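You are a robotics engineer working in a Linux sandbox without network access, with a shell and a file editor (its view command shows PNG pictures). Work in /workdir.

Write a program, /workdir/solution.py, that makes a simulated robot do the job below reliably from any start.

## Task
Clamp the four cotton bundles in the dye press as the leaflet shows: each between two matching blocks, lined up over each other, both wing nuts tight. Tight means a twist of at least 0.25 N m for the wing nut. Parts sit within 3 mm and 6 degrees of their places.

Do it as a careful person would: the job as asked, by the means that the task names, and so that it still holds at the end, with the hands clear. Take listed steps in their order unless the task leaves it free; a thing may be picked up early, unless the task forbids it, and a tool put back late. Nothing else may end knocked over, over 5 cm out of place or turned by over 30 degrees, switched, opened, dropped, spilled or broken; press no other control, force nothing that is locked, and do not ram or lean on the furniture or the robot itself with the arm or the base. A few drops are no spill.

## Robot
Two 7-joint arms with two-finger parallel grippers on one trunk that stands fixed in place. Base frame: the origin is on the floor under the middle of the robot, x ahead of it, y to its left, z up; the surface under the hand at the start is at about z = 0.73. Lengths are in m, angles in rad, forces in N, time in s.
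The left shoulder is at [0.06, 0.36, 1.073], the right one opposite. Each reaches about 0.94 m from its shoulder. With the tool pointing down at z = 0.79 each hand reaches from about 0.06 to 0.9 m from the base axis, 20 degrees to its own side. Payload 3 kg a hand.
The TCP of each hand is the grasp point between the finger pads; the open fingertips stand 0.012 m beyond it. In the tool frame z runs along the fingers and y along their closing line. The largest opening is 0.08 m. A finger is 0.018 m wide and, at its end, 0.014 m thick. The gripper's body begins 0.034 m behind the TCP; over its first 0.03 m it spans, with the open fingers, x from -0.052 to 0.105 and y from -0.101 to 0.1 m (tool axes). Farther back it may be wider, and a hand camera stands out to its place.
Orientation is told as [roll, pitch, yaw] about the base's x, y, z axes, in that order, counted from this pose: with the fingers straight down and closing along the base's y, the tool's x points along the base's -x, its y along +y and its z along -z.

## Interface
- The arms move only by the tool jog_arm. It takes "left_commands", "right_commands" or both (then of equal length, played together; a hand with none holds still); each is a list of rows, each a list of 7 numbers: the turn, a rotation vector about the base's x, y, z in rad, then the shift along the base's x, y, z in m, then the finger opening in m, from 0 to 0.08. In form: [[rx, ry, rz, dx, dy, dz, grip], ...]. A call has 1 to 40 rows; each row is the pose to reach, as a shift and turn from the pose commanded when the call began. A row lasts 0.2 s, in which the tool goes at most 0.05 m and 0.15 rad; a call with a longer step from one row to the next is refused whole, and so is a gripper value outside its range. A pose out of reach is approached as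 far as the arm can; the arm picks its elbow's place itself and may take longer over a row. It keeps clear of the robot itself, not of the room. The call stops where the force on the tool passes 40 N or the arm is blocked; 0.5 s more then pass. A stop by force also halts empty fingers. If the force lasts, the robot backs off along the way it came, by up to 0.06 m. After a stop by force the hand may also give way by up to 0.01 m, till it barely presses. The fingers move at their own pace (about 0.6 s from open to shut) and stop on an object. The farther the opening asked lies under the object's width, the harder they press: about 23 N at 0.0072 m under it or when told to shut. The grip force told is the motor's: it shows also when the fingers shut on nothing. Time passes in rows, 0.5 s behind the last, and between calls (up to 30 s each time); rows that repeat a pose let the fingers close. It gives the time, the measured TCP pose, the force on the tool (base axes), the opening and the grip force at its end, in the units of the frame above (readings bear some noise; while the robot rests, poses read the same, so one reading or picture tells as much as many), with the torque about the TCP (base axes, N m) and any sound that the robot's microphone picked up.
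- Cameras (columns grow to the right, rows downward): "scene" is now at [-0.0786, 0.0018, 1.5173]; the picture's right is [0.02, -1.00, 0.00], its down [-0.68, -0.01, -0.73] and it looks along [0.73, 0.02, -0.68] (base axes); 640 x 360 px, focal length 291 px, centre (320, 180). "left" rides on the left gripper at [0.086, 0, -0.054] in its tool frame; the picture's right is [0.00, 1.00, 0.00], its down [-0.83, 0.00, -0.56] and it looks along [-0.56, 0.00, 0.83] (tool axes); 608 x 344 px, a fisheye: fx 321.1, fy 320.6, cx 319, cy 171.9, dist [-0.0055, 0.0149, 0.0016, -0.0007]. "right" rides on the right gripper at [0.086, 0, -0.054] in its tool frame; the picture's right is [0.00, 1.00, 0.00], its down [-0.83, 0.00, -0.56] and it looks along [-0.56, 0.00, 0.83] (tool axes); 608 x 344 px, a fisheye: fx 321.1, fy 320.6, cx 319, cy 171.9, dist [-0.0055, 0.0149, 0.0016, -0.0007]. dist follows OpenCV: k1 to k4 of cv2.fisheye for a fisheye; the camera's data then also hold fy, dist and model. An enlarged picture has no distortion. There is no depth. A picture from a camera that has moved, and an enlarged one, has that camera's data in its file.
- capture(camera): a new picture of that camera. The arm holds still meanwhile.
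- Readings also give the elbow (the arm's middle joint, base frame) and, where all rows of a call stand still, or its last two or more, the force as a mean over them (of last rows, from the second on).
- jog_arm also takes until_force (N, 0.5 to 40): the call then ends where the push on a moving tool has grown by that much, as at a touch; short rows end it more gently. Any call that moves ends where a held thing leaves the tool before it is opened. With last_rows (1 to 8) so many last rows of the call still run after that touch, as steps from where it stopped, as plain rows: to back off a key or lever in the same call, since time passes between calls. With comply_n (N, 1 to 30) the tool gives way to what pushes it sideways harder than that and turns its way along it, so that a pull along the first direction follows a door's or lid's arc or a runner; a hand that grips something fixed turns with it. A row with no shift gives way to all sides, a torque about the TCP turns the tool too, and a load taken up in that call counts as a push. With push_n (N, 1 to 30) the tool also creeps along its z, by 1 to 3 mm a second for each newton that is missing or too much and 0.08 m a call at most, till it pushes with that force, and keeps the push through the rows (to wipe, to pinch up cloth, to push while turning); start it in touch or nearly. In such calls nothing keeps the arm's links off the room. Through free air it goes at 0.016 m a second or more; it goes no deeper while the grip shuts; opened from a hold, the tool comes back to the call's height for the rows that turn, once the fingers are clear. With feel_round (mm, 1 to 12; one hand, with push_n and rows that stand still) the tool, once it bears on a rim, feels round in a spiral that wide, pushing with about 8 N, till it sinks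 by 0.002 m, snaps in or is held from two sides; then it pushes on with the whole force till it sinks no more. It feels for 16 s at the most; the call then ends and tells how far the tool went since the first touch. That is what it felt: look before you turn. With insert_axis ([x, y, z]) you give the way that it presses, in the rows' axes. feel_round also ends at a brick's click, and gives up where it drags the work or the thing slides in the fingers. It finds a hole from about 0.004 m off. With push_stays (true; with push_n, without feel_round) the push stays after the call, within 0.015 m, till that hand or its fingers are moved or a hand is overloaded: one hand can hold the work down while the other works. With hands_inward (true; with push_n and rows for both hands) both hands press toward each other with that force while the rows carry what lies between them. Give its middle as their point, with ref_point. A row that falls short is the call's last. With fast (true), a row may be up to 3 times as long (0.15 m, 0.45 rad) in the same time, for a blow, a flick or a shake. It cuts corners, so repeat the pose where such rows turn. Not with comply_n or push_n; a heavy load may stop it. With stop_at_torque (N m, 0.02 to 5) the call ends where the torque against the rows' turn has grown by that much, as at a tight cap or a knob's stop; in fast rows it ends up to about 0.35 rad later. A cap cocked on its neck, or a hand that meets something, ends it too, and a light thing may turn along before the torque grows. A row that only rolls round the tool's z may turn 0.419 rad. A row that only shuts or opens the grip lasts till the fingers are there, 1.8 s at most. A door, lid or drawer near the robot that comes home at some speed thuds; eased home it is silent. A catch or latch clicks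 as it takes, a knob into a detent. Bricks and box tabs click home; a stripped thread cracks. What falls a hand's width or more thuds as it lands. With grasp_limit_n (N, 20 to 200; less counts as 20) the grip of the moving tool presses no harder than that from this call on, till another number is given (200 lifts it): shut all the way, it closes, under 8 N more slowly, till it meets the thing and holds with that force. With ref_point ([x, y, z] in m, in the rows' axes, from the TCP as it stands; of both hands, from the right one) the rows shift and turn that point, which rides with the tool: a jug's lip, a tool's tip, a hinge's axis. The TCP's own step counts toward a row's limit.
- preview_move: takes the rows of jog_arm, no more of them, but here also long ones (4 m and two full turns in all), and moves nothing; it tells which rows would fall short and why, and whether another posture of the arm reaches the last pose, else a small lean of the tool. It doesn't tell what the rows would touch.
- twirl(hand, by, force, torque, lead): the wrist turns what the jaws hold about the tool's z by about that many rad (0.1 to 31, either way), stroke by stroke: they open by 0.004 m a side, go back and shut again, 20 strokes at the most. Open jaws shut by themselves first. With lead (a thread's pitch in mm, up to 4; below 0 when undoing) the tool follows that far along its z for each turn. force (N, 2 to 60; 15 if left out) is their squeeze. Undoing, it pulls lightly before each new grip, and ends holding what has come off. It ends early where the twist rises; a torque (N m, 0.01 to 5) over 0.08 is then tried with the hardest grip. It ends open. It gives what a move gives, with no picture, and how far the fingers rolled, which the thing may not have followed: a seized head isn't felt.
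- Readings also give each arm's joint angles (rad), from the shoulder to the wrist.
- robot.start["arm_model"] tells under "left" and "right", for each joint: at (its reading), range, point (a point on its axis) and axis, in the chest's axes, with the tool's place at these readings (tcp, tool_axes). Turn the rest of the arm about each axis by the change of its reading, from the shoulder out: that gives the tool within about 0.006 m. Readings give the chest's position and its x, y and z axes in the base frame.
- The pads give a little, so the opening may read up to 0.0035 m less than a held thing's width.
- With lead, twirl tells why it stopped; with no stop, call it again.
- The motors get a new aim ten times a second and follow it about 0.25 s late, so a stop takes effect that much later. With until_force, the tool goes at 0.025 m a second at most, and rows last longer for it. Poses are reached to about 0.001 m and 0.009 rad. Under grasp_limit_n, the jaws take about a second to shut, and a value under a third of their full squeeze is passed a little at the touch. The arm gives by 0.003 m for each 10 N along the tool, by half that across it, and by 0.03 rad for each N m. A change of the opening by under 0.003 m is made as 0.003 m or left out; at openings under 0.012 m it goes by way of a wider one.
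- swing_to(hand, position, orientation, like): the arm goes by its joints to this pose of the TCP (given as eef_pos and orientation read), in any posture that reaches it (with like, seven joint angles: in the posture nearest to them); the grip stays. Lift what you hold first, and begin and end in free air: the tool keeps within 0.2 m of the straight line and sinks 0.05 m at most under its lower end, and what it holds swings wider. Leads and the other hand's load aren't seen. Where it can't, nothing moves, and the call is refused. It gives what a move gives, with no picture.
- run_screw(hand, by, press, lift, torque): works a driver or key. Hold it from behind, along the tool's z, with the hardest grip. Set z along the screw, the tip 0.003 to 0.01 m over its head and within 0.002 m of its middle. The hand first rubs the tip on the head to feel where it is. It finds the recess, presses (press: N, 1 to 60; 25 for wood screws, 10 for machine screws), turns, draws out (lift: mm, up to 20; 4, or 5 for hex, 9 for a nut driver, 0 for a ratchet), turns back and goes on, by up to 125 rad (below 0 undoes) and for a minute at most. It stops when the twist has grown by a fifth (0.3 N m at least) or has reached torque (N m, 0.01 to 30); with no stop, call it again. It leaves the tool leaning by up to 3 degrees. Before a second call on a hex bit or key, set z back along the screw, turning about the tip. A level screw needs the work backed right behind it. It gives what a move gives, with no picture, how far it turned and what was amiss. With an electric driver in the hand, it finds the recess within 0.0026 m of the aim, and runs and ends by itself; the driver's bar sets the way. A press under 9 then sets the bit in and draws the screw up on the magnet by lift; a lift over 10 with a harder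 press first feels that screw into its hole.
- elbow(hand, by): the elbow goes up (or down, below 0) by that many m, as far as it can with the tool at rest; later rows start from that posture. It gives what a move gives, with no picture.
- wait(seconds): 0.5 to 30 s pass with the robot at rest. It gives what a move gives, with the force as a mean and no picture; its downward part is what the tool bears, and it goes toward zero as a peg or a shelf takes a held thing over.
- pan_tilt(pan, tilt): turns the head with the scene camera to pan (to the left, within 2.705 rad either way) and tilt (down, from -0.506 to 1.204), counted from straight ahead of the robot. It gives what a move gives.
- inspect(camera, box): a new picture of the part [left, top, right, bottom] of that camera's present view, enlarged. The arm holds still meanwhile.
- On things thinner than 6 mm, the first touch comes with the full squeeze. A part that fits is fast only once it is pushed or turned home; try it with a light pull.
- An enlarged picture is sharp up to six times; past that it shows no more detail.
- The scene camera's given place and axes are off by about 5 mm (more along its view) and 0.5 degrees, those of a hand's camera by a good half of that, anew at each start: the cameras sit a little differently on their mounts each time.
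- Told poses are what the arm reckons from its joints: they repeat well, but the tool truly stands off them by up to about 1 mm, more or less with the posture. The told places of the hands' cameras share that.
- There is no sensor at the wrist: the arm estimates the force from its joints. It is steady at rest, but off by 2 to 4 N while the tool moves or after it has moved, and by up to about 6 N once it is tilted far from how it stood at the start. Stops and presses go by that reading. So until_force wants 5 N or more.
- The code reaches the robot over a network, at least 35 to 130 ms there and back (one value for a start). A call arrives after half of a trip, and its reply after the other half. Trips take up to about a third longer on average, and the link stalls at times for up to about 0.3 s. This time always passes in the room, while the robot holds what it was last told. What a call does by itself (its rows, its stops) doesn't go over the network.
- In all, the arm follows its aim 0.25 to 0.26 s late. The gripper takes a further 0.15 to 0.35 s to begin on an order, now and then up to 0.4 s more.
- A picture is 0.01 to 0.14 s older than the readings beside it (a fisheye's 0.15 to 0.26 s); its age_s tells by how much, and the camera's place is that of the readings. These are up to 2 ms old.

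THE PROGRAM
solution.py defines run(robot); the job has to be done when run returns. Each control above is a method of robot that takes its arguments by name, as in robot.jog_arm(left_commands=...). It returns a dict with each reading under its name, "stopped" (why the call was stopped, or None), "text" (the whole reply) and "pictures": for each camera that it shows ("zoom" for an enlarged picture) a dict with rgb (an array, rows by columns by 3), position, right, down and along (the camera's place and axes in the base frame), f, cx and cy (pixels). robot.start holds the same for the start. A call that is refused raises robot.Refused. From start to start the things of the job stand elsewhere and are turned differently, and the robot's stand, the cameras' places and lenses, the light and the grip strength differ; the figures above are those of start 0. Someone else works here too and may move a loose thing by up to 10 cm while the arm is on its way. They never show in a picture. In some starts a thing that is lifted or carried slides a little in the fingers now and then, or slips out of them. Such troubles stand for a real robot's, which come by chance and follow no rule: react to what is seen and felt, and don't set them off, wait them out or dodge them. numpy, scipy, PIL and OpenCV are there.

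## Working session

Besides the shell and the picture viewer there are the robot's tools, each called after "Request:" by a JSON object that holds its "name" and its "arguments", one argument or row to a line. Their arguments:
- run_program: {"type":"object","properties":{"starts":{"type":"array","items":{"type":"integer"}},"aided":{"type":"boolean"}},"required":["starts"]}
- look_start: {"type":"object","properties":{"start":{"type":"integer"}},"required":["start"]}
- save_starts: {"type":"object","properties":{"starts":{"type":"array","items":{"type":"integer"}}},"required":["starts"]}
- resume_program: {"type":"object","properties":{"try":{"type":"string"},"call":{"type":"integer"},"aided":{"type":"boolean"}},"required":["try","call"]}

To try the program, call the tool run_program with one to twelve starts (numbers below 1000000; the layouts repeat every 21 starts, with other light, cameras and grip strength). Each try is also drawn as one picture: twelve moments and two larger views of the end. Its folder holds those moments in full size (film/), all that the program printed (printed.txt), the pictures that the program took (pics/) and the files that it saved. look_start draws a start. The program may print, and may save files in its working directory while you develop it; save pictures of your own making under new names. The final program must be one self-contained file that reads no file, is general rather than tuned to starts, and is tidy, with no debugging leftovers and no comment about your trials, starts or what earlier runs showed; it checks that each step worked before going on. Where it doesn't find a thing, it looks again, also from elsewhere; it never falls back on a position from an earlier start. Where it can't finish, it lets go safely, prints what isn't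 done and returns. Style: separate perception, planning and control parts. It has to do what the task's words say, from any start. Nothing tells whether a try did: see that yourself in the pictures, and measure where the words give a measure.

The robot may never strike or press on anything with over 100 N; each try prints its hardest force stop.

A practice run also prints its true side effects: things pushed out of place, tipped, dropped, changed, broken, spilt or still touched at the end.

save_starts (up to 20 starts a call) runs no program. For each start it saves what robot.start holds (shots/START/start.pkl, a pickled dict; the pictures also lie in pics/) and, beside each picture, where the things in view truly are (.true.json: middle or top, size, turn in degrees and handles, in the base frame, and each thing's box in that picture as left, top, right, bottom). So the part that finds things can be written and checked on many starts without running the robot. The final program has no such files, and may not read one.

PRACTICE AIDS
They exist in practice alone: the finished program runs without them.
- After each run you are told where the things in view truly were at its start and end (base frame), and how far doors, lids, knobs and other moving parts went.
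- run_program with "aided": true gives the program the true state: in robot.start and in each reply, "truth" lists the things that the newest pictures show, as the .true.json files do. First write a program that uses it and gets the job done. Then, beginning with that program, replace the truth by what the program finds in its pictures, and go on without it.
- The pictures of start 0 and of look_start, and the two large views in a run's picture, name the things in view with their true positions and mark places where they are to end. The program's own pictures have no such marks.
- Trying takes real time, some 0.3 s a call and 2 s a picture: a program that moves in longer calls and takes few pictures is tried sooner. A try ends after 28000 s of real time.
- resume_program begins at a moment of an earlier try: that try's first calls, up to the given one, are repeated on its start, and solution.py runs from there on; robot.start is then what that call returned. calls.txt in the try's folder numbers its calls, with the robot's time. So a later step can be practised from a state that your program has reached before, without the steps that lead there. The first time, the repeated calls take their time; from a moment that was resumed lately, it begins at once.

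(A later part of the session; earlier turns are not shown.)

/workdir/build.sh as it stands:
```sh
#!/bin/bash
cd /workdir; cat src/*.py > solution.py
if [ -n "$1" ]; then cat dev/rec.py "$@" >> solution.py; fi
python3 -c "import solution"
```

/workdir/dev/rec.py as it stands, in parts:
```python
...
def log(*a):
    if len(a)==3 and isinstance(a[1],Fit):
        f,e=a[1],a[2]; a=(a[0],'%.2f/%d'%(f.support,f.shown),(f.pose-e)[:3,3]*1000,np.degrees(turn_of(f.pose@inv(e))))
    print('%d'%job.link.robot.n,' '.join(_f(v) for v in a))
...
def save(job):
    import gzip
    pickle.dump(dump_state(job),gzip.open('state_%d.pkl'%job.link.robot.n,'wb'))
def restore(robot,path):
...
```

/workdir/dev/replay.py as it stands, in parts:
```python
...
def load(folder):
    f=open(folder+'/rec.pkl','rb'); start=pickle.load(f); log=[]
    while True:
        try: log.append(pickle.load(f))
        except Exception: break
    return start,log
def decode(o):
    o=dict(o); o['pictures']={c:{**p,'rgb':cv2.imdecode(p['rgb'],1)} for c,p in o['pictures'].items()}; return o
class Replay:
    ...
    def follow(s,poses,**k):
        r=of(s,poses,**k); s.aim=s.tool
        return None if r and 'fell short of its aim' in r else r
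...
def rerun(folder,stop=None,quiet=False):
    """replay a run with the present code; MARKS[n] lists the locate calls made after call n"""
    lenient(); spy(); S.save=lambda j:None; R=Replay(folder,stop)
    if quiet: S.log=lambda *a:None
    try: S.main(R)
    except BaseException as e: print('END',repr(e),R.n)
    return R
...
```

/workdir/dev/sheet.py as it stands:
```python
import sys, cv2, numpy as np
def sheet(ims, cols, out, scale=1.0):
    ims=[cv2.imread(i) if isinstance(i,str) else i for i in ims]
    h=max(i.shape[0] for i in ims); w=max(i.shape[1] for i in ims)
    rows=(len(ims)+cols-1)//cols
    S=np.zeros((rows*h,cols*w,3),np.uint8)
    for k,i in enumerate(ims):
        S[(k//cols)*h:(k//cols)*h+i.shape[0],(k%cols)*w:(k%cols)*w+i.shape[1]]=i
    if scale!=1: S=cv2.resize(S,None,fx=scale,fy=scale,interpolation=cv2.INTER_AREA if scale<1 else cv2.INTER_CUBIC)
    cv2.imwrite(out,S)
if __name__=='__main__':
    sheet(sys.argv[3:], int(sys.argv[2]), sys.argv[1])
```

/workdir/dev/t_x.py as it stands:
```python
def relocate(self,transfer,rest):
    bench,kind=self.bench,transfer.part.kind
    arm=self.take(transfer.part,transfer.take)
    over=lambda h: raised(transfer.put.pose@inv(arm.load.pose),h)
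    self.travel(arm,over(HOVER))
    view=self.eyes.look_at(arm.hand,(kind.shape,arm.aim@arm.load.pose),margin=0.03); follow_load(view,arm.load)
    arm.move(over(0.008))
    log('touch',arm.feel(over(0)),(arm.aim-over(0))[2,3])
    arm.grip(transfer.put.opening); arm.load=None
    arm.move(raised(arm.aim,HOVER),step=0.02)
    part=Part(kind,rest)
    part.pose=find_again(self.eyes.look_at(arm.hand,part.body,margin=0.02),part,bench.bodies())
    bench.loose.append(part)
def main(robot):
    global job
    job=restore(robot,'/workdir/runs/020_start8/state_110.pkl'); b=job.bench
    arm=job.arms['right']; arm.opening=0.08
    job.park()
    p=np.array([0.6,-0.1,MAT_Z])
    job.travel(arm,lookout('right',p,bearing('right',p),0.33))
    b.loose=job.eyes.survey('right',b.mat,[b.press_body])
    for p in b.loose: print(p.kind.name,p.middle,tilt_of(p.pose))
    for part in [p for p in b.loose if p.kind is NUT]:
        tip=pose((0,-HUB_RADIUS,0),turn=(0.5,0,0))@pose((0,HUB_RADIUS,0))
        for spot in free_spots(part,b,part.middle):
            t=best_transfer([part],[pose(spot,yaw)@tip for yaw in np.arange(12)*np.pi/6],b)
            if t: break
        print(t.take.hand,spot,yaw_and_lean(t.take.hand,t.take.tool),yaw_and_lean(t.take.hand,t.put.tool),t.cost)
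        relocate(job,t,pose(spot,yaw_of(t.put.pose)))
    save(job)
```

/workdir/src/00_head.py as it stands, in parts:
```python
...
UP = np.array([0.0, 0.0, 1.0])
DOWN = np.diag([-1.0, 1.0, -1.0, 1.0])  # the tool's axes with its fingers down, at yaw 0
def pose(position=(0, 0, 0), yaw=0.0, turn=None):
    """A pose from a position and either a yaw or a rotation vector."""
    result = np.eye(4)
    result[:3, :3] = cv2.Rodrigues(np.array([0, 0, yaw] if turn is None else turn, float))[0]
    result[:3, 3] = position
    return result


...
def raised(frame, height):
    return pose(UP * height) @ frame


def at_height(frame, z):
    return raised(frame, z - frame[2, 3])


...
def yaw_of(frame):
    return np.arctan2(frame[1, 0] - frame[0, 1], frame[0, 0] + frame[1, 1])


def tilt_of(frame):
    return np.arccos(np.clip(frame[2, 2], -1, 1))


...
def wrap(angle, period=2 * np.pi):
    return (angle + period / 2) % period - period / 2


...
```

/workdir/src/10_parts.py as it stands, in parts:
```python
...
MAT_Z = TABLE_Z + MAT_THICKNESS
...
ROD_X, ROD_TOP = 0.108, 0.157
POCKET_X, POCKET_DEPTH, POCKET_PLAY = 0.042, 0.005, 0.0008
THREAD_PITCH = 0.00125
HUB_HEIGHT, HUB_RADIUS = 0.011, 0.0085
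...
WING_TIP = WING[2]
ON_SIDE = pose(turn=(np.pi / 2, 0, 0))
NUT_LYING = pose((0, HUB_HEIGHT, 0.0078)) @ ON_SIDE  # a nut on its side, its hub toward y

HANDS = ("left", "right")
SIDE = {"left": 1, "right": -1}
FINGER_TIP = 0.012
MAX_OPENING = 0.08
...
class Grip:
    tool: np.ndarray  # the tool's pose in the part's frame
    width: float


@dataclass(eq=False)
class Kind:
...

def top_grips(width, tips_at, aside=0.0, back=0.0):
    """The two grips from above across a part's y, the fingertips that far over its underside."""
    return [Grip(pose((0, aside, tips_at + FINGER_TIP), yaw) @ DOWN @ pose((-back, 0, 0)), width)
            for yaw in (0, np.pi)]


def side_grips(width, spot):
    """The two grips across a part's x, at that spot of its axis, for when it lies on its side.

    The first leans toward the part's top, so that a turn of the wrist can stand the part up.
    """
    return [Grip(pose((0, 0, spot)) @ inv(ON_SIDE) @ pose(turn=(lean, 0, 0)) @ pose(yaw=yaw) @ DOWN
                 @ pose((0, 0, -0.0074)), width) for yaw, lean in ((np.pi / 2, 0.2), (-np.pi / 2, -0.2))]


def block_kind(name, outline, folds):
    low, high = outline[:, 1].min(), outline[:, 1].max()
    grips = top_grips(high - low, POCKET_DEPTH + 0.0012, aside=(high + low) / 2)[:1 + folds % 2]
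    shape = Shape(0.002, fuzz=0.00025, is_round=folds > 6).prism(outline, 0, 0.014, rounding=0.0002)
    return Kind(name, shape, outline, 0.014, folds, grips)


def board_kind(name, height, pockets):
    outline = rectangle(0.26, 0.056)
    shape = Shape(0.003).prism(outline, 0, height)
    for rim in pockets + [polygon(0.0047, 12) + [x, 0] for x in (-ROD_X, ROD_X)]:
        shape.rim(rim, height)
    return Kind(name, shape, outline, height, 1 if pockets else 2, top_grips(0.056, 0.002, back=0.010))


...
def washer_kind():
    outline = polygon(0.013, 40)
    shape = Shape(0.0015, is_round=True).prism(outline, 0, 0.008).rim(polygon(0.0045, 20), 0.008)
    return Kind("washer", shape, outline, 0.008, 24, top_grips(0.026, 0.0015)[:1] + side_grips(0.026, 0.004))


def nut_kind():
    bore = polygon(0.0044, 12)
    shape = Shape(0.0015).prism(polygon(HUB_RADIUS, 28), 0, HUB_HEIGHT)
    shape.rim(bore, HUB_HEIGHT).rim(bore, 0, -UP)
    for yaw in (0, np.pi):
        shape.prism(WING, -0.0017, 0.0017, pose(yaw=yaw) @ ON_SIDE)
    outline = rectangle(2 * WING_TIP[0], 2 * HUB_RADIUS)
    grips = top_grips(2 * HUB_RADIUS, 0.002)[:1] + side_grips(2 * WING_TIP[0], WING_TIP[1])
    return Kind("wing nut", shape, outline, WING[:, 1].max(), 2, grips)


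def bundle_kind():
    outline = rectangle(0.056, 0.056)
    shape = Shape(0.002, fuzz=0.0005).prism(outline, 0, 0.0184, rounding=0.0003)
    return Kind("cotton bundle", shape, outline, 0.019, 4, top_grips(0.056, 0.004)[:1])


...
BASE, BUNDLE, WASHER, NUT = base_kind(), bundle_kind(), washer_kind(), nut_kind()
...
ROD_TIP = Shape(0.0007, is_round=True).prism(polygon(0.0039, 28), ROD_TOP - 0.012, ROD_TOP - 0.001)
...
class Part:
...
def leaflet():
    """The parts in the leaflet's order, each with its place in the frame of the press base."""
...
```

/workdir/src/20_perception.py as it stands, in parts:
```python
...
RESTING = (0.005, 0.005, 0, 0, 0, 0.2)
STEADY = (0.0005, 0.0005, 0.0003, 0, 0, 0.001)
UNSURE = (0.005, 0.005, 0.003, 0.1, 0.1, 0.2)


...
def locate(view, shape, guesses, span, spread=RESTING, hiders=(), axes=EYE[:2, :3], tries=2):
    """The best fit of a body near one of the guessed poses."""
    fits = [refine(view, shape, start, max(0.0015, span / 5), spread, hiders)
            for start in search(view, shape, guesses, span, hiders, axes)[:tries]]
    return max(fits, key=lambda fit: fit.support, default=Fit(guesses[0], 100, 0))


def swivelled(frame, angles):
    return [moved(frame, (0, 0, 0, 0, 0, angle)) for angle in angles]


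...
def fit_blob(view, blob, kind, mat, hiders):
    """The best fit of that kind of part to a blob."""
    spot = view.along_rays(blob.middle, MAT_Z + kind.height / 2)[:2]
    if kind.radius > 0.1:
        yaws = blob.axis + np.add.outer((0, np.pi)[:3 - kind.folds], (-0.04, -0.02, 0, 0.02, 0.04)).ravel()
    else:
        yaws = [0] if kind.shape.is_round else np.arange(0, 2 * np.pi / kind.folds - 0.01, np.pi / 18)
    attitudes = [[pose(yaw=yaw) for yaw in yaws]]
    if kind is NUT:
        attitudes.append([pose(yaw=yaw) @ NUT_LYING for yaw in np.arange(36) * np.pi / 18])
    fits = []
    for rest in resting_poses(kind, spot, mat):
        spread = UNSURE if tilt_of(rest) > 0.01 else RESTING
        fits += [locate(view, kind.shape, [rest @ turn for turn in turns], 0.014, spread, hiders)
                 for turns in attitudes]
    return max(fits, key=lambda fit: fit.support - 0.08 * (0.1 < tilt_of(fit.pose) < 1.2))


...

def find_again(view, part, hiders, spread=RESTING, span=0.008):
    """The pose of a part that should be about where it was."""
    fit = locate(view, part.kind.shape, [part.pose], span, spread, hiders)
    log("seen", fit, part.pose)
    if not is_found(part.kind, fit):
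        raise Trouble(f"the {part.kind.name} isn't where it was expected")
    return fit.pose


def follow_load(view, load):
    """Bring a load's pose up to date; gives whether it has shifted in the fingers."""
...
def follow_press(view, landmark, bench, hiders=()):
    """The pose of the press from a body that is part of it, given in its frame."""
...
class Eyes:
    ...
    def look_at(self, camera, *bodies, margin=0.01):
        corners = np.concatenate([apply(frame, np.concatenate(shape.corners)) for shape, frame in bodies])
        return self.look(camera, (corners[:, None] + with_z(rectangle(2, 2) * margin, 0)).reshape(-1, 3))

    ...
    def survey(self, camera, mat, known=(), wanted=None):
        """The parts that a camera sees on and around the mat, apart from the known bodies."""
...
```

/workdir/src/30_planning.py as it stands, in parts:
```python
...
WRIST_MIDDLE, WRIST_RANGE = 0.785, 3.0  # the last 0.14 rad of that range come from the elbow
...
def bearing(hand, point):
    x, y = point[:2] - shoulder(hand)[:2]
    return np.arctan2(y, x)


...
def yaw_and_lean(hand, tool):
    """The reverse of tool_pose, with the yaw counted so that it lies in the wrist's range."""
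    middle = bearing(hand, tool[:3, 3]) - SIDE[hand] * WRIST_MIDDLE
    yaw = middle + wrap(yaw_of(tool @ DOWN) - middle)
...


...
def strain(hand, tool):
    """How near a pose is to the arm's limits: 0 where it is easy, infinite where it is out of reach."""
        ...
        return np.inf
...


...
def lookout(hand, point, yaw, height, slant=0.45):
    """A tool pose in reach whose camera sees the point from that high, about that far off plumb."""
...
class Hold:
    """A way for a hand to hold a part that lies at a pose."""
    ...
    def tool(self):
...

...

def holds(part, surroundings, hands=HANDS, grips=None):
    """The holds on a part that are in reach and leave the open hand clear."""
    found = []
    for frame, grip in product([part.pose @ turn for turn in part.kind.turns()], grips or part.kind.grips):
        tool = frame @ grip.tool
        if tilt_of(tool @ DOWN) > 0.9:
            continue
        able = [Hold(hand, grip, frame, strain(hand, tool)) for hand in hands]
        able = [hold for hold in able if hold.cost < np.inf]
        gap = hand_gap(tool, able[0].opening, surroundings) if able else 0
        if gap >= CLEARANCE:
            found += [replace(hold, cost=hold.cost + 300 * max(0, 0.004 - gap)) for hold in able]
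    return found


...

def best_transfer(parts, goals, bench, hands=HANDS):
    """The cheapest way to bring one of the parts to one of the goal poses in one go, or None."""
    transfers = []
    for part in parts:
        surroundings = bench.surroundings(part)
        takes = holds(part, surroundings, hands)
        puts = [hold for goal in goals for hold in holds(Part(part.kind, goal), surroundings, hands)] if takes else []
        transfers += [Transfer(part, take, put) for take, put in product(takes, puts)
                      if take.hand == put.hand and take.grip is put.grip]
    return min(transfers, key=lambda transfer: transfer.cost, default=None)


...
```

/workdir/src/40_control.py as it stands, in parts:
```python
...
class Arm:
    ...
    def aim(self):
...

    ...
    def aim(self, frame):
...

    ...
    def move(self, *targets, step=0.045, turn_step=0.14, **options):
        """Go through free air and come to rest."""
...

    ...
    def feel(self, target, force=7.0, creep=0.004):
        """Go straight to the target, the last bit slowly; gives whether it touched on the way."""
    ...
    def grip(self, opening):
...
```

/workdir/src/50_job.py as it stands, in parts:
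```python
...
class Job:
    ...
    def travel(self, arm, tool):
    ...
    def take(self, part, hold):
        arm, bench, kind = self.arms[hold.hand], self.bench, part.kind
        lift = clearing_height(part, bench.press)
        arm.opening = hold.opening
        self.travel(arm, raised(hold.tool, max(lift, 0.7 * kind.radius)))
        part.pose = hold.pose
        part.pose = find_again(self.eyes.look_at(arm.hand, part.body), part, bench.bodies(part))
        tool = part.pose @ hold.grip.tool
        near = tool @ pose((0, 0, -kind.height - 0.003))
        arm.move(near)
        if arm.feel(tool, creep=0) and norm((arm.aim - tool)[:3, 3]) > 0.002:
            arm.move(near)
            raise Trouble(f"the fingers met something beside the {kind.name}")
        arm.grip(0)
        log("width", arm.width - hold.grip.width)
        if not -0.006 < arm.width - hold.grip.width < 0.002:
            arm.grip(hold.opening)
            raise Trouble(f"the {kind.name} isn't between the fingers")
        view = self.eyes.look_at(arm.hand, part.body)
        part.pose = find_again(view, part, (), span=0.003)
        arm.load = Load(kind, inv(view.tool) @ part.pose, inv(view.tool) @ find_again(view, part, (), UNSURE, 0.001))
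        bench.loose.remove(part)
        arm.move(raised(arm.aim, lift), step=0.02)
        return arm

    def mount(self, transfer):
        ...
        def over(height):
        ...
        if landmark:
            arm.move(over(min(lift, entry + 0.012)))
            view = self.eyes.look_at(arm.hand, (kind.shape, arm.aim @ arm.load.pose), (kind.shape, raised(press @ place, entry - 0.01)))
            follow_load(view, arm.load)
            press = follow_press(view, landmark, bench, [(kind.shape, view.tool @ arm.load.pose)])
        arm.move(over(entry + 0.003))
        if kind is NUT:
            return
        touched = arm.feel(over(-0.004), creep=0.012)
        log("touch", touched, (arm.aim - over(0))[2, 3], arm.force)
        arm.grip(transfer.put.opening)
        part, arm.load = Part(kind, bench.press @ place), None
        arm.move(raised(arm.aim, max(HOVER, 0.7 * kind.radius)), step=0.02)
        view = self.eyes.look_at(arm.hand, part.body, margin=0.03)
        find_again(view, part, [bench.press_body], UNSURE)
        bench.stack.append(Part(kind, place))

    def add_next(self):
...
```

View /tmp/s.png

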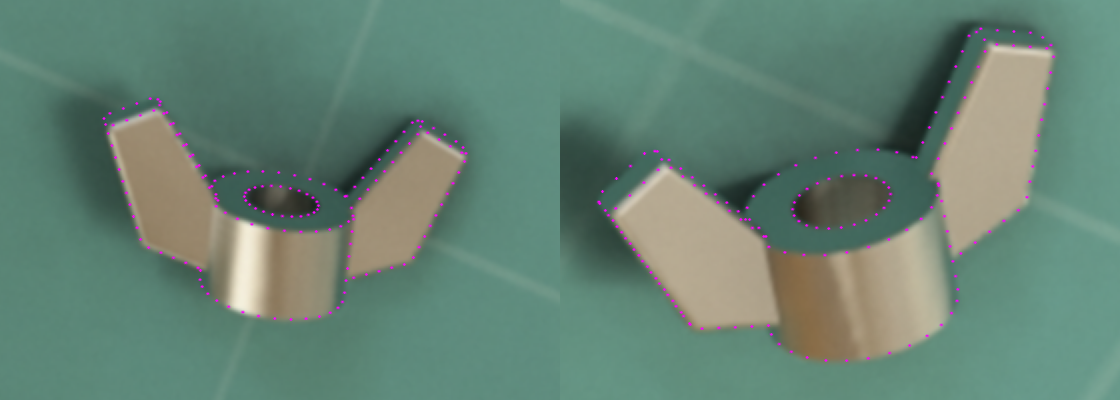

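```bash
cd /workdir
python3 - <<'E'
p='src/10_parts.py'; s=open(p).read()
a=s.index("def side_grips("); b=s.index("def block_kind")
s=s[:a]+'''def side_grips(width, spot, axis_height):
    """The two grips across a part's x, at that spot of its axis, for when it lies on its side."""
    return [Grip(pose((0, 0, spot)) @ inv(ON_SIDE) @ pose(UP * (FINGER_TIP + 0.0003 - axis_height), yaw) @ DOWN, width)
            for yaw in (np.pi / 2, -np.pi / 2)]


def is_on_side(frame):
    return abs(tilt_of(frame) - np.pi / 2) < 0.35


def unrolled(frame):
    """A part that lies on its side, turned about its own axis till its x is level."""
    return frame @ pose(yaw=wrap(-np.arctan2(frame[2, 0], frame[2, 1]), np.pi) * is_on_side(frame))


'''+s[b:]
s=s.replace("side_grips(0.026, 0.004))","side_grips(0.026, 0.004, 0.01))").replace("side_grips(2 * WING_TIP[0], WING_TIP[1])","side_grips(2 * WING_TIP[0], WING_TIP[1] + 0.001, 0.0078)")
s=s.replace('''NUT_LYING =''','''NUT_ROLLS = (0, -0.29, 0.29)  # a nut on its side may roll till a wing touches down
NUT_LYING =''')
open(p,'w').write(s)
p='src/20_perception.py'; s=open(p).read()
s=s.replace('''UNSURE = (0.005, 0.005, 0.003, 0.1, 0.1, 0.2)
''','''LYING = (0.005, 0.005, 0, 0.1, 0.1, 0.2)
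UNSURE = (0.005, 0.005, 0.003, 0.1, 0.1, 0.2)


def freedom(frame):
    """The spread of the pose of a part that rests like that."""
    return RESTING if tilt_of(frame) < 0.01 else LYING if is_on_side(frame) else UNSURE
''')
s=s.replace('''        attitudes.append([pose(yaw=yaw) @ NUT_LYING for yaw in np.arange(36) * np.pi / 18])
    fits = []
    for rest in resting_poses(kind, spot, mat):
        spread = UNSURE if tilt_of(rest) > 0.01 else RESTING
        fits += [locate(view, kind.shape, [rest @ turn for turn in turns], 0.014, spread, hiders)
                 for turns in attitudes]
''','''        attitudes += [[pose(yaw=yaw) @ NUT_LYING @ pose(yaw=roll) for yaw in np.arange(30) * np.pi / 15]
                      for roll in NUT_ROLLS]
    fits = [locate(view, kind.shape, [rest @ turn for turn in turns], 0.014, freedom(rest @ turns[0]), hiders)
            for rest in resting_poses(kind, spot, mat) for turns in attitudes]
''')
s=s.replace('''def find_again(view, part, hiders, spread=RESTING, span=0.008):
    """The pose of a part that should be about where it was."""
    fit = locate(view, part.kind.shape, [part.pose], span, spread, hiders)
''','''def find_again(view, part, hiders, spread=None, span=0.008):
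    """The pose of a part that should be about where it was."""
    guesses = [part.pose]
    if part.kind is NUT:
        guesses = [unrolled(part.pose) @ pose(yaw=roll) for roll in NUT_ROLLS]
    fit = locate(view, part.kind.shape, guesses, span, spread or freedom(part.pose), hiders, tries=3)
''')
open(p,'w').write(s)
p='src/30_planning.py'; s=open(p).read()
s=s.replace("product([part.pose @ turn for turn in part.kind.turns()]","product([unrolled(part.pose) @ turn for turn in part.kind.turns()]")
s=s.replace("if tilt_of(tool @ DOWN) > 0.9:","if tilt_of(tool @ DOWN) > 1.1:")
open(p,'w').write(s)
p='src/50_job.py'; s=open(p).read()
s=s.replace("        tool = part.pose @ hold.grip.tool\n","        tool = unrolled(part.pose) @ hold.grip.tool\n")
s=s.replace("touched = arm.feel(over(-0.004), creep=0.012)","touched = arm.feel(over(-0.001), creep=0.009)")
open(p,'w').write(s)
p='dev/t_x.py'; s=open(p).read()
s=s.replace("raised(transfer.put.pose@inv(arm.load.pose),h)","raised(transfer.put.tool,h)")
s=s.replace("tip=pose((0,-HUB_RADIUS,0),turn=(0.5,0,0))","tip=pose((0,-HUB_RADIUS,0.008),turn=(0.57,0,0))")
open(p,'w').write(s)
E
./build.sh dev/t_x.py; python3 - <<'E'
from dev.replay import *
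import time
t=time.time(); R=rerun('runs/021_start8',quiet=True); print(time.time()-t)
E
```

```text
wing nut [ 0.5969 -0.1667  0.7468] 1.5735439934293045
wing nut [ 0.6004 -0.0461  0.7469] 1.5643670972378234
right [ 0.6009 -0.1687  0.739 ] (np.float64(0.2505485711161952), array([ 0.0007, -0.0027, -0.    ])) (np.float64(-1.5707963267948968), array([ 1.0008, -0.    , -0.    ])) 0.6069223589762633
END End('diverged at 9: jog_arm vs inspect') 8
6.152806520462036
```

Request:
{"name": "resume_program", "arguments": {
  "try": "runs/020_start8",
  "call": 451
}}

```text
start 8: the program ran to its end; ended at 676 s after 46 calls; force stops 0; side effects: none; picture: runs/022_start8/film.png
truly, at the start (base frame, m): press base middle [0.717, -0.037, 0.817], turned -89.0 degrees; middle board middle [0.774, 0.264, 0.745], turned -89.0 degrees; clamp bar middle [0.78, -0.336, 0.746], turned -89.0 degrees; triangle block middle [0.588, 0.211, 0.746], turned -89.0 degrees; triangle block middle [0.679, 0.132, 0.746], turned -119.0 degrees; cotton bundle middle [0.585, -0.278, 0.748], turned -95.0 degrees; hexagon block middle [0.673, 0.368, 0.746], turned -64.0 degrees; hexagon block middle [0.584, 0.289, 0.746], turned -94.0 degrees; cotton bundle middle [0.586, -0.378, 0.748], turned -91.0 degrees; round block middle [0.675, 0.212, 0.746], turned -39.0 degrees; round block middle [0.585, 0.133, 0.746], turned -69.0 degrees; cotton bundle middle [0.68, -0.277, 0.748], turned -87.0 degrees; square block middle [0.583, 0.367, 0.746], turned -14.0 degrees; square block middle [0.674, 0.29, 0.746], turned -44.0 degrees; cotton bundle middle [0.681, -0.377, 0.748], turned -83.0 degrees; thick washer middle [0.538, -0.18, 0.743], turned -136.0 degrees
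truly, at the end (base frame, m): press base middle [0.717, -0.037, 0.817], turned -89.0 degrees; middle board middle [0.718, -0.037, 0.813], turned -89.0 degrees; clamp bar middle [0.718, -0.037, 0.868], turned -89.0 degrees; triangle block middle [0.722, 0.005, 0.767], turned -90.0 degrees; triangle block middle [0.715, 0.008, 0.8], turned 31.0 degrees; cotton bundle middle [0.718, -0.077, 0.784], turned -89.0 degrees; hexagon block middle [0.719, -0.079, 0.8], turned -89.0 degrees; hexagon block middle [0.718, -0.078, 0.767], turned -90.0 degrees; cotton bundle middle [0.718, -0.078, 0.838], turned -90.0 degrees; round block middle [0.717, 0.005, 0.854], turned -32.0 degrees; round block middle [0.718, 0.005, 0.822], turned -76.0 degrees; cotton bundle middle [0.717, 0.005, 0.784], turned -89.0 degrees; square block middle [0.719, -0.078, 0.822], turned 1.0 degrees; square block middle [0.718, -0.078, 0.854], turned -89.0 degrees; cotton bundle middle [0.718, 0.004, 0.838], turned -90.0 degrees; thick washer middle [0.719, -0.144, 0.879], turned -130.0 degrees
wing nut [ 0.59677738 -0.16671185  0.74679093] 1.5716285320361676
wing nut [ 0.60032171 -0.04626152  0.74687021] 1.564354917702694
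right [ 0.60093531 -0.16874375  0.739     ] (np.float64(0.2494520604426833), array([ 2.05449018e-04, -8.06446690e-04, -2.04730461e-16])) (np.float64(-1.5707963267948968), array([ 1.00079633e+00, -1.11110712e-16, -2.09419878e-17])) 0.5899699175694315
11 seen 0.94/160 [0.1 0.5 0.0] [-16.1 -4.4 0.5]
14 width -2.0
16 seen 0.99/147 [0.6 0.5 0.0] [0.5 0.2 0.9]
16 seen 0.99/148 [-1.5 -0.6 1.0] [-0.9 -0.6 -1.1]
20 held 0.97/147 [-0.1 0.1 -0.5] [0.9 0.6 -0.3]
22 touch False 0.0
26 seen 0.93/159 [-0.1 -1.8 0.0] [0.0 0.0 20.3]
right [ 0.59982207 -0.04774023  0.739     ] (np.float64(0.6943038680991163), array([-4.12153959e-03,  4.95021843e-03, -1.46541948e-16])) (np.float64(2.0943951023931953), array([-8.66715043e-01, -5.00398163e-01,  8.24849921e-17])) 0.4822505594310348
31 seen 0.95/160 [-0.2 0.4 0.0] [-12.3 -11.0 0.3]
34 width -2.0
36 seen 0.98/147 [0.6 0.2 0.0] [0.3 0.3 1.4]
36 seen 0.98/147 [-1.1 -1.2 1.0] [-0.4 -1.0 -1.1]
40 held 0.93/149 [0.2 -0.0 -0.0] [-0.2 -1.4 -0.3]
42 touch False 0.0
46 seen 0.95/138 [3.0 -2.0 -0.0] [0.0 0.0 13.3]
```

```bash
cd /workdir && cp dev/t_x.py dev/t_right.py && cat > dev/t_x.py <<'E'
def spun(tool,axis,angle,drop=0):
    return pose(axis-UP*drop,angle)@pose(-axis)@tool
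def extra(job): return [l for l in job.link.readings['text'].split('\n') if not l.startswith(('left_','right_','chest','head','time'))]
def main(robot):
    global job
    job=restore(robot,'/workdir/runs/022_start8/state_46.pkl'); b=job.bench
    job.add_next()
    arm=[a for a in job.arms.values() if a.load][0]
    place=leaflet()[16].pose; axis=(b.press@place)[:3,3]; tipz=MAT_Z+ROD_TOP
    mid=bearing(arm.hand,axis)-SIDE[arm.hand]*WRIST_MIDDLE
    def st(tag): log(tag,'z',(arm.tool@arm.load.pose)[2,3]-tipz,'aim',(arm.aim@arm.load.pose)[2,3]-tipz,'roll %.2f'%(yaw_and_lean(arm.hand,arm.tool)[0]-mid),arm.force,'T %.2f'%arm.torque,'w',arm.width,extra(job))
    arm.move(spun(arm.aim,axis,mid+2.6-yaw_and_lean(arm.hand,arm.aim)[0],-0.008))
    view=job.eyes.look_at(arm.hand,(NUT.shape,arm.aim@arm.load.pose),(NUT.shape,b.press@place))
    follow_load(view,arm.load)
    press=follow_press(view,(ROD_TIP,pose((place[0,3],0,0))),b,[(NUT.shape,view.tool@arm.load.pose)])
    axis=(press@place)[:3,3]
    nut=arm.aim@arm.load.pose
    arm.move(pose((*axis[:2],tipz+0.003),yaw_of(nut))@inv(arm.load.pose)); st('hover')
    save(job)
    print(arm.feel(raised(arm.aim,-0.009),5,creep=0.009)); st('felt')
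    job.eyes.look_at(arm.hand,(NUT.shape,arm.aim@arm.load.pose),(NUT.shape,b.press@place))
    for k in range(3):
        a0=arm.aim
        print(arm.follow([spun(a0,axis,-a,a/2/np.pi*THREAD_PITCH) for a in np.r_[np.linspace(0,1.7,13)[1:],1.7,1.7]])); st('turned')
    job.eyes.look_at(arm.hand,(NUT.shape,arm.aim@arm.load.pose),(NUT.shape,b.press@place))
    save(job)
    print(arm.feel(raised(arm.aim,0.005),6,creep=0.005)); st('pulled')
    view=job.eyes.look_at(arm.hand,(NUT.shape,arm.aim@arm.load.pose),(NUT.shape,b.press@place))
    follow_load(view,arm.load)
E
./build.sh dev/t_x.py
```

```text
(no output)
```

Request:
{"name": "resume_program", "arguments": {
  "try": "runs/022_start8",
  "call": 497
}}

```text
start 8: the program crashed; ended at 691 s after 5 calls; force stops 0; side effects: none; picture: runs/023_start8/film.png
truly, at the start (base frame, m): press base middle [0.717, -0.037, 0.817], turned -89.0 degrees; middle board middle [0.774, 0.264, 0.745], turned -89.0 degrees; clamp bar middle [0.78, -0.336, 0.746], turned -89.0 degrees; triangle block middle [0.588, 0.211, 0.746], turned -89.0 degrees; triangle block middle [0.679, 0.132, 0.746], turned -119.0 degrees; cotton bundle middle [0.585, -0.278, 0.748], turned -95.0 degrees; hexagon block middle [0.673, 0.368, 0.746], turned -64.0 degrees; hexagon block middle [0.584, 0.289, 0.746], turned -94.0 degrees; cotton bundle middle [0.586, -0.378, 0.748], turned -91.0 degrees; round block middle [0.675, 0.212, 0.746], turned -39.0 degrees; round block middle [0.585, 0.133, 0.746], turned -69.0 degrees; cotton bundle middle [0.68, -0.277, 0.748], turned -87.0 degrees; square block middle [0.583, 0.367, 0.746], turned -14.0 degrees; square block middle [0.674, 0.29, 0.746], turned -44.0 degrees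; cotton bundle middle [0.681, -0.377, 0.748], turned -83.0 degrees; thick washer middle [0.538, -0.18, 0.743], turned -136.0 degrees
truly, at the end (base frame, m): press base middle [0.717, -0.037, 0.817], turned -89.0 degrees; middle board middle [0.718, -0.037, 0.813], turned -89.0 degrees; clamp bar middle [0.718, -0.037, 0.868], turned -89.0 degrees; triangle block middle [0.722, 0.005, 0.767], turned -90.0 degrees; triangle block middle [0.715, 0.008, 0.8], turned 31.0 degrees; cotton bundle middle [0.718, -0.077, 0.784], turned -89.0 degrees; hexagon block middle [0.719, -0.079, 0.8], turned -89.0 degrees; hexagon block middle [0.718, -0.078, 0.767], turned -90.0 degrees; cotton bundle middle [0.718, -0.078, 0.838], turned -90.0 degrees; round block middle [0.717, 0.005, 0.854], turned -32.0 degrees; round block middle [0.718, 0.005, 0.822], turned -76.0 degrees; cotton bundle middle [0.717, 0.005, 0.784], turned -89.0 degrees; square block middle [0.719, -0.078, 0.822], turned 1.0 degrees; square block middle [0.718, -0.078, 0.854], turned -89.0 degrees; cotton bundle middle [0.718, 0.004, 0.838], turned -90.0 degrees; thick washer middle [0.719, -0.144, 0.879], turned -130.0 degrees
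0 == 16 wing nut
5 seen 0.18/157 [-0.9 2.8 -0.0] [-0.0 0.0 -17.0]
last):
  File "solution.py", line 1419, in run
    try: main(Rec(robot))
         ~~~~^^^^^^^^^^^^
  File "solution.py", line 1458, in main
    job.add_next()
    ~~~~~~~~~~~~^^
  File "solution.py", line 1394, in add_next
    self.mount(best_transfer(parts, [bench.press @ step.pose], bench))
    ~~~~~~~~~~^^^^^^^^^^^^^^^^^^^^^^^^^^^^^^^^^^^^^^^^^^^^^^^^^^^^^^^^
  File "solution.py", line 1348, in mount
    self.take(transfer.part, transfer.take)
    ~~~~~~~~~^^^^^^^^^^^^^^^^^^^^^^^^^^^^^^
  File "solution.py", line 1319, in take
    part.pose = find_again(self.eyes.look_at(arm.hand, part.body), part, bench.bodies(part))
                ~~~~~~~~~~^^^^^^^^^^^^^^^^^^^^^^^^^^^^^^^^^^^^^^^^^^^^^^^^^^^^^^^^^^^^^^^^^^
  File "solution.py", line 784, in find_again
    raise Trouble(f"the {part.kind.name} isn't where it was expected")
<run_path>.Trouble: the wing nut isn't where it was expected
```

```bash
cd /workdir && ls runs/023_start8/pics | tail -4; python3 dev/sheet.py /tmp/s.png 2 $(ls runs/023_start8/pics/*zoom*.png | tail -1) $(ls runs/022_start8/pics/*zoom*.png | tail -1); python3 -c "
import cv2; i=cv2.imread('/tmp/s.png'); cv2.imwrite('/tmp/s.png',cv2.resize(i,None,fx=.6,fy=.6))"
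```

```text
552_zoom.json
552_zoom.png
557_zoom.json
557_zoom.png
```

View /tmp/s.png

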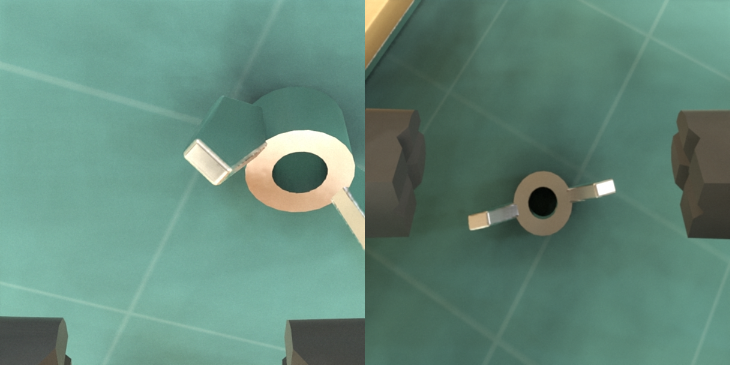

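```bash
cd /workdir && python3 - <<'E'
p='dev/t_x.py'; s=open(p).read()
s=s.replace("    job.add_next()\n","""    arm=job.arms['right']; arm.opening=0.08; p=np.array([0.6,-0.1,MAT_Z])
    job.travel(arm,lookout('right',p,bearing('right',p),0.33))
    b.loose=job.eyes.survey('right',b.mat,[b.press_body],[NUT])
    for p in b.loose: print(p.kind.name,p.middle,tilt_of(p.pose))
    job.add_next()
""")
open(p,'w').write(s)
E
./build.sh dev/t_x.py
```

```text
(no output)
```

Request:
{"name": "resume_program", "arguments": {
  "try": "runs/022_start8",
  "call": 497
}}

```text
start 8: the program crashed; ended at 695 s after 11 calls; force stops 0; side effects: none; picture: runs/024_start8/film.png
truly, at the start (base frame, m): press base middle [0.717, -0.037, 0.817], turned -89.0 degrees; middle board middle [0.774, 0.264, 0.745], turned -89.0 degrees; clamp bar middle [0.78, -0.336, 0.746], turned -89.0 degrees; triangle block middle [0.588, 0.211, 0.746], turned -89.0 degrees; triangle block middle [0.679, 0.132, 0.746], turned -119.0 degrees; cotton bundle middle [0.585, -0.278, 0.748], turned -95.0 degrees; hexagon block middle [0.673, 0.368, 0.746], turned -64.0 degrees; hexagon block middle [0.584, 0.289, 0.746], turned -94.0 degrees; cotton bundle middle [0.586, -0.378, 0.748], turned -91.0 degrees; round block middle [0.675, 0.212, 0.746], turned -39.0 degrees; round block middle [0.585, 0.133, 0.746], turned -69.0 degrees; cotton bundle middle [0.68, -0.277, 0.748], turned -87.0 degrees; square block middle [0.583, 0.367, 0.746], turned -14.0 degrees; square block middle [0.674, 0.29, 0.746], turned -44.0 degrees; cotton bundle middle [0.681, -0.377, 0.748], turned -83.0 degrees; thick washer middle [0.538, -0.18, 0.743], turned -136.0 degrees
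truly, at the end (base frame, m): press base middle [0.717, -0.037, 0.817], turned -89.0 degrees; middle board middle [0.718, -0.037, 0.813], turned -89.0 degrees; clamp bar middle [0.718, -0.037, 0.868], turned -89.0 degrees; triangle block middle [0.722, 0.005, 0.767], turned -90.0 degrees; triangle block middle [0.715, 0.008, 0.8], turned 31.0 degrees; cotton bundle middle [0.718, -0.077, 0.784], turned -89.0 degrees; hexagon block middle [0.719, -0.079, 0.8], turned -89.0 degrees; hexagon block middle [0.718, -0.078, 0.767], turned -90.0 degrees; cotton bundle middle [0.718, -0.078, 0.838], turned -90.0 degrees; round block middle [0.717, 0.005, 0.854], turned -32.0 degrees; round block middle [0.718, 0.005, 0.822], turned -76.0 degrees; cotton bundle middle [0.717, 0.005, 0.784], turned -89.0 degrees; square block middle [0.718, -0.078, 0.854], turned -89.0 degrees; cotton bundle middle [0.718, 0.004, 0.838], turned -90.0 degrees; thick washer middle [0.719, -0.144, 0.879], turned -130.0 degrees; thick washer middle [0.716, 0.071, 0.879], turned 113.0 degrees
wing nut [ 0.59304285 -0.15321502  0.7499    ] 0.0
wing nut [ 0.59988094 -0.04684472  0.7499    ] 0.0
11 == 16 wing nut
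Traceback (most recent call last):
  File "solution.py", line 1419, in run
    try: main(Rec(robot))
         ~~~~^^^^^^^^^^^^
  File "solution.py", line 1462, in main
    job.add_next()
    ~~~~~~~~~~~~^^
  File "solution.py", line 1394, in add_next
    self.mount(best_transfer(parts, [bench.press @ step.pose], bench))
    ~~~~~~~~~~^^^^^^^^^^^^^^^^^^^^^^^^^^^^^^^^^^^^^^^^^^^^^^^^^^^^^^^^
  File "solution.py", line 1339, in mount
    bench, kind = self.bench, transfer.part.kind
                              ^^^^^^^^^^^^^
AttributeError: 'NoneType' object has no attribute 'part'
```

```bash
cd /workdir && python3 - <<'E'
p='src/10_parts.py'; s=open(p).read()
s=s.replace('''    width: float

''','''    width: float
    is_firm: bool = True  # good enough to fit the part into the press, not just to move it

''',1)
a=s.index("def top_grips("); b=s.index("def side_grips")
s=s[:a]+'''def top_grips(width, tips_at, yaws=(0,), aside=0.0, back=0.0):
    """Grips from above, at yaw 0 across the part's y, the fingertips that far over its underside."""
    return [Grip(pose((0, aside, tips_at + FINGER_TIP), yaw) @ DOWN @ pose((-back, 0, 0)), width) for yaw in yaws]


def leaning(grips, lean=0.38):
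    """The same grips leant both ways about their closing line, to reach farther or past an obstacle."""
    height = 0.0007 + FINGER_TIP * np.cos(lean) + FINGER_WIDTH / 2 * np.sin(lean)
    return [Grip(at_height(grip.tool @ pose(turn=(0, way * lean, 0)) @ pose((0, 0, -0.007)), height), grip.width, False)
            for grip in grips for way in (-1, 1)]


'''+s[b:]
s=s.replace("yaw) @ DOWN, width)\n","yaw) @ DOWN, width, False)\n")
s=s.replace("FINGER_TIP = 0.012","FINGER_TIP, FINGER_WIDTH = 0.012, 0.018")
s=s.replace("    grips = top_grips(high - low, POCKET_DEPTH + 0.0012, aside=(high + low) / 2)[:1 + folds % 2]","    grips = top_grips(high - low, POCKET_DEPTH + 0.0012, (0, np.pi)[:1 + folds % 2], aside=(high + low) / 2)")
s=s.replace("0.014, folds, grips)","0.014, folds, grips + leaning(grips))")
s=s.replace("top_grips(0.056, 0.002, back=0.010)","top_grips(0.056, 0.002, (0, np.pi), back=0.010)")
s=s.replace('''    return Kind("washer", shape, outline, 0.008, 24, top_grips(0.026, 0.0015)[:1] + side_grips(0.026, 0.004, 0.01))''','''    grips = top_grips(0.026, 0.0015)
    return Kind("washer", shape, outline, 0.008, 24, grips + leaning(grips) + side_grips(0.026, 0.004, 0.01))''')
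s=s.replace('''    grips = top_grips(2 * HUB_RADIUS, 0.002)[:1] + side_grips(''','''    grips = top_grips(2 * HUB_RADIUS, 0.002, (0, -0.45, 0.45))
    grips += [replace(grip, is_firm=False) for grip in top_grips(2 * WING_TIP[0], 0.009, (np.pi / 2,))]
    grips += leaning(grips[:3]) + side_grips(''')
s=s.replace('''    return Kind("cotton bundle", shape, outline, 0.019, 4, top_grips(0.056, 0.004)[:1])''','''    grips = top_grips(0.056, 0.004)
    return Kind("cotton bundle", shape, outline, 0.019, 4, grips + leaning(grips))''')
open(p,'w').write(s)
p='src/30_planning.py'; s=open(p).read()
s=s.replace("able = [Hold(hand, grip, frame, strain(hand, tool)) for hand in hands]","able = [Hold(hand, grip, frame, strain(hand, tool) + (not grip.is_firm)) for hand in hands]")
s=s.replace("def best_transfer(parts, goals, bench, hands=HANDS):","def best_transfer(parts, goals, bench, firm=False):")
s=s.replace('''        takes = holds(part, surroundings, hands)
        puts = [hold for goal in goals for hold in holds(Part(part.kind, goal), surroundings, hands)] if takes else []
''','''        takes = holds(part, surroundings, HANDS, [grip for grip in part.kind.grips if grip.is_firm or not firm])
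        hands, grips = {take.hand for take in takes}, {take.grip for take in takes}
        puts = [hold for goal in goals for hold in holds(Part(part.kind, goal), surroundings, hands, grips)]
''')
s=s.replace("def holds(part, surroundings, hands=HANDS, grips=None):","def holds(part, surroundings, hands, grips):").replace("grips or part.kind.grips","grips")
open(p,'w').write(s)
p='src/50_job.py'; s=open(p).read()
s=s.replace("best_transfer(parts, [bench.press @ step.pose], bench))","best_transfer(parts, swivelled(bench.press @ step.pose, np.arange(6 if step.kind is NUT else 1) * np.pi / 6), bench, True))")
open(p,'w').write(s)
E
./build.sh dev/t_x.py
```

```text
(no output)
```

Request:
{"name": "resume_program", "arguments": {
  "try": "runs/022_start8",
  "call": 497
}}

```text
start 8: the program ran to its end; ended at 745 s after 45 calls; force stops 0; side effects: dp nut1 is still touched; picture: runs/025_start8/film.png
truly, at the start (base frame, m): press base middle [0.717, -0.037, 0.817], turned -89.0 degrees; middle board middle [0.774, 0.264, 0.745], turned -89.0 degrees; clamp bar middle [0.78, -0.336, 0.746], turned -89.0 degrees; triangle block middle [0.588, 0.211, 0.746], turned -89.0 degrees; triangle block middle [0.679, 0.132, 0.746], turned -119.0 degrees; cotton bundle middle [0.585, -0.278, 0.748], turned -95.0 degrees; hexagon block middle [0.673, 0.368, 0.746], turned -64.0 degrees; hexagon block middle [0.584, 0.289, 0.746], turned -94.0 degrees; cotton bundle middle [0.586, -0.378, 0.748], turned -91.0 degrees; round block middle [0.675, 0.212, 0.746], turned -39.0 degrees; round block middle [0.585, 0.133, 0.746], turned -69.0 degrees; cotton bundle middle [0.68, -0.277, 0.748], turned -87.0 degrees; square block middle [0.583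, 0.367, 0.746], turned -14.0 degrees; square block middle [0.674, 0.29, 0.746], turned -44.0 degrees; cotton bundle middle [0.681, -0.377, 0.748], turned -83.0 degrees; thick washer middle [0.538, -0.18, 0.743], turned -136.0 degrees
truly, at the end (base frame, m): press base middle [0.717, -0.037, 0.817], turned -89.0 degrees; middle board middle [0.718, -0.037, 0.813], turned -89.0 degrees; clamp bar middle [0.718, -0.037, 0.868], turned -89.0 degrees; triangle block middle [0.722, 0.005, 0.767], turned -90.0 degrees; triangle block middle [0.715, 0.008, 0.8], turned 31.0 degrees; cotton bundle middle [0.718, -0.077, 0.784], turned -89.0 degrees; hexagon block middle [0.718, -0.078, 0.767], turned -90.0 degrees; cotton bundle middle [0.718, -0.078, 0.838], turned -90.0 degrees; round block middle [0.717, 0.005, 0.854], turned -32.0 degrees; round block middle [0.718, 0.005, 0.822], turned -76.0 degrees; cotton bundle middle [0.717, 0.005, 0.784], turned -89.0 degrees; cotton bundle middle [0.718, 0.004, 0.838], turned -90.0 degrees; thick washer middle [0.719, -0.144, 0.879], turned -130.0 degrees; thick washer middle [0.716, 0.071, 0.879], turned 113.0 degrees; wing nut middle [0.716, 0.07, 0.911], turned 171.0 degrees; wing nut middle [0.593, -0.153, 0.75], turned 76.0 degrees
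wing nut [ 0.59302207 -0.15323146  0.7499    ] 0.0
wing nut [ 0.59983173 -0.04698696  0.7499    ] 0.0
12 == 16 wing nut
17 seen 0.92/155 [-0.4 0.2 0.0] [0.0 0.0 0.1]
20 width -1.7
22 seen 0.91/113 [-0.0 0.4 0.0] [0.0 -0.0 -1.7]
22 seen 0.92/113 [-0.9 -0.3 0.7] [0.1 -0.0 -0.3]
26 held 0.92/119 [0.9 1.0 -0.8] [0.7 0.4 0.9]
26 press 0.69/159 [-1.1 -0.4 -0.2] [-0.0 -0.0 0.0]
29 held 0.95/109 [0.5 0.5 -3.1] [0.2 0.1 -0.5]
29 SLID
29 press 0.95/65 [-0.7 -0.3 0.3] [0.0 -0.0 -0.0]
33 held 1.00/110 [-0.1 -0.2 0.1] [-0.1 0.3 -0.5]
33 press 0.96/70 [-0.0 -0.7 0.2] [0.0 0.0 -0.0]
34 hover z 3.2 aim 3.0 roll 2.59 [-0.2 0.8 -1.5] T -0.06 w 15.0 ["left joints allow a turn about the tool's z of: [5.934, -0.175]"]
True
35 felt z -0.8 aim -0.8 roll 2.59 [0.8 0.7 -0.4] T 0.05 w 15.0 ["left joints allow a turn about the tool's z of: [5.934, -0.175]", "stopped in row 9 (left hand): the force on the tool changed by as much as was asked; the commanded pose now lies on the row's line, as far along as the tool got"]
None
38 turned z -0.9 aim -1.2 roll 0.90 [1.1 0.7 0.2] T 0.04 w 15.0 ["left joints allow a turn about the tool's z of: [4.189, -1.92]"]
None
39 turned z -2.0 aim -1.5 roll -0.80 [-0.1 1.0 -0.7] T -0.09 w 15.0 ["left joints allow a turn about the tool's z of: [2.443, -3.665]"]
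None
40 turned z -1.8 aim -1.8 roll -2.51 [0.9 1.5 -1.4] T -0.09 w 15.0 ["left joints allow a turn about the tool's z of: [0.873, -5.236]"]
False
43 pulled z 3.2 aim 3.2 roll -2.50 [-0.4 0.5 -1.5] T -0.13 w 15.0 ["left joints allow a turn about the tool's z of: [0.873, -5.236]"]
45 held 1.00/110 [0.1 -0.0 0.2] [0.2 0.4 -0.4]
```

```bash
cd /workdir && python3 - <<'E'
from dev.replay import *
st,log=load('runs/025_start8')
sheet([decode(log[n-1][2])['pictures']['zoom']['rgb'][:,:,::-1] for n in (33,37,42)],3,'/tmp/s.png',0.7)
E
python3 - <<'E'
s=open('/workdir/dev/t_x.py').read()
s=s[:s.index('def main')]+'''def main(robot):
    global job
    job=restore(robot,'/workdir/runs/025_start8/state_34.pkl'); b=job.bench
    arm=[a for a in job.arms.values() if a.load][0]
    place=leaflet()[16].pose; axis=(b.press@place)[:3,3]; tipz=MAT_Z+ROD_TOP
    mid=bearing(arm.hand,axis)-SIDE[arm.hand]*WRIST_MIDDLE
    def st(tag): log(tag,'z',(arm.tool@arm.load.pose)[2,3]-tipz,'aim',(arm.aim@arm.load.pose)[2,3]-tipz,'roll %.2f'%(yaw_and_lean(arm.hand,arm.tool)[0]-mid),arm.force,'T %.2f'%arm.torque,'w',arm.width,extra(job)[1:])
    arm.move(raised(arm.aim,0.008))
    view=job.eyes.look_at(arm.hand,(NUT.shape,arm.aim@arm.load.pose),(NUT.shape,b.press@place))
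    follow_load(view,arm.load)
    press=follow_press(view,(ROD_TIP,pose((place[0,3],0,0))),b,[(NUT.shape,view.tool@arm.load.pose)])
    axis=(press@place)[:3,3]
    nut=arm.aim@arm.load.pose
    arm.move(pose((*axis[:2],tipz+0.003),yaw_of(nut))@inv(arm.load.pose)); st('hover')
    print(arm.feel(raised(arm.aim,-0.009),5,creep=0.009)); st('felt')
    arm.move(raised(arm.aim,-0.002)); st('pushed')
    for k in range(5):
        a0=arm.aim
        print(arm.follow([spun(a0,axis,-a,a/2/np.pi*THREAD_PITCH) for a in np.r_[np.linspace(0,1.04,9)[1:],1.04,1.04]])); st('turned')
    save(job)
    print(arm.feel(raised(arm.aim,0.007),9,creep=0.007)); st('pulled')
    view=job.eyes.look_at(arm.hand,(NUT.shape,arm.aim@arm.load.pose),(NUT.shape,b.press@place))
    follow_load(view,arm.load)
'''
open('/workdir/dev/t_x.py','w').write(s)
E
./build.sh dev/t_x.py
```

```text
(no output)
```

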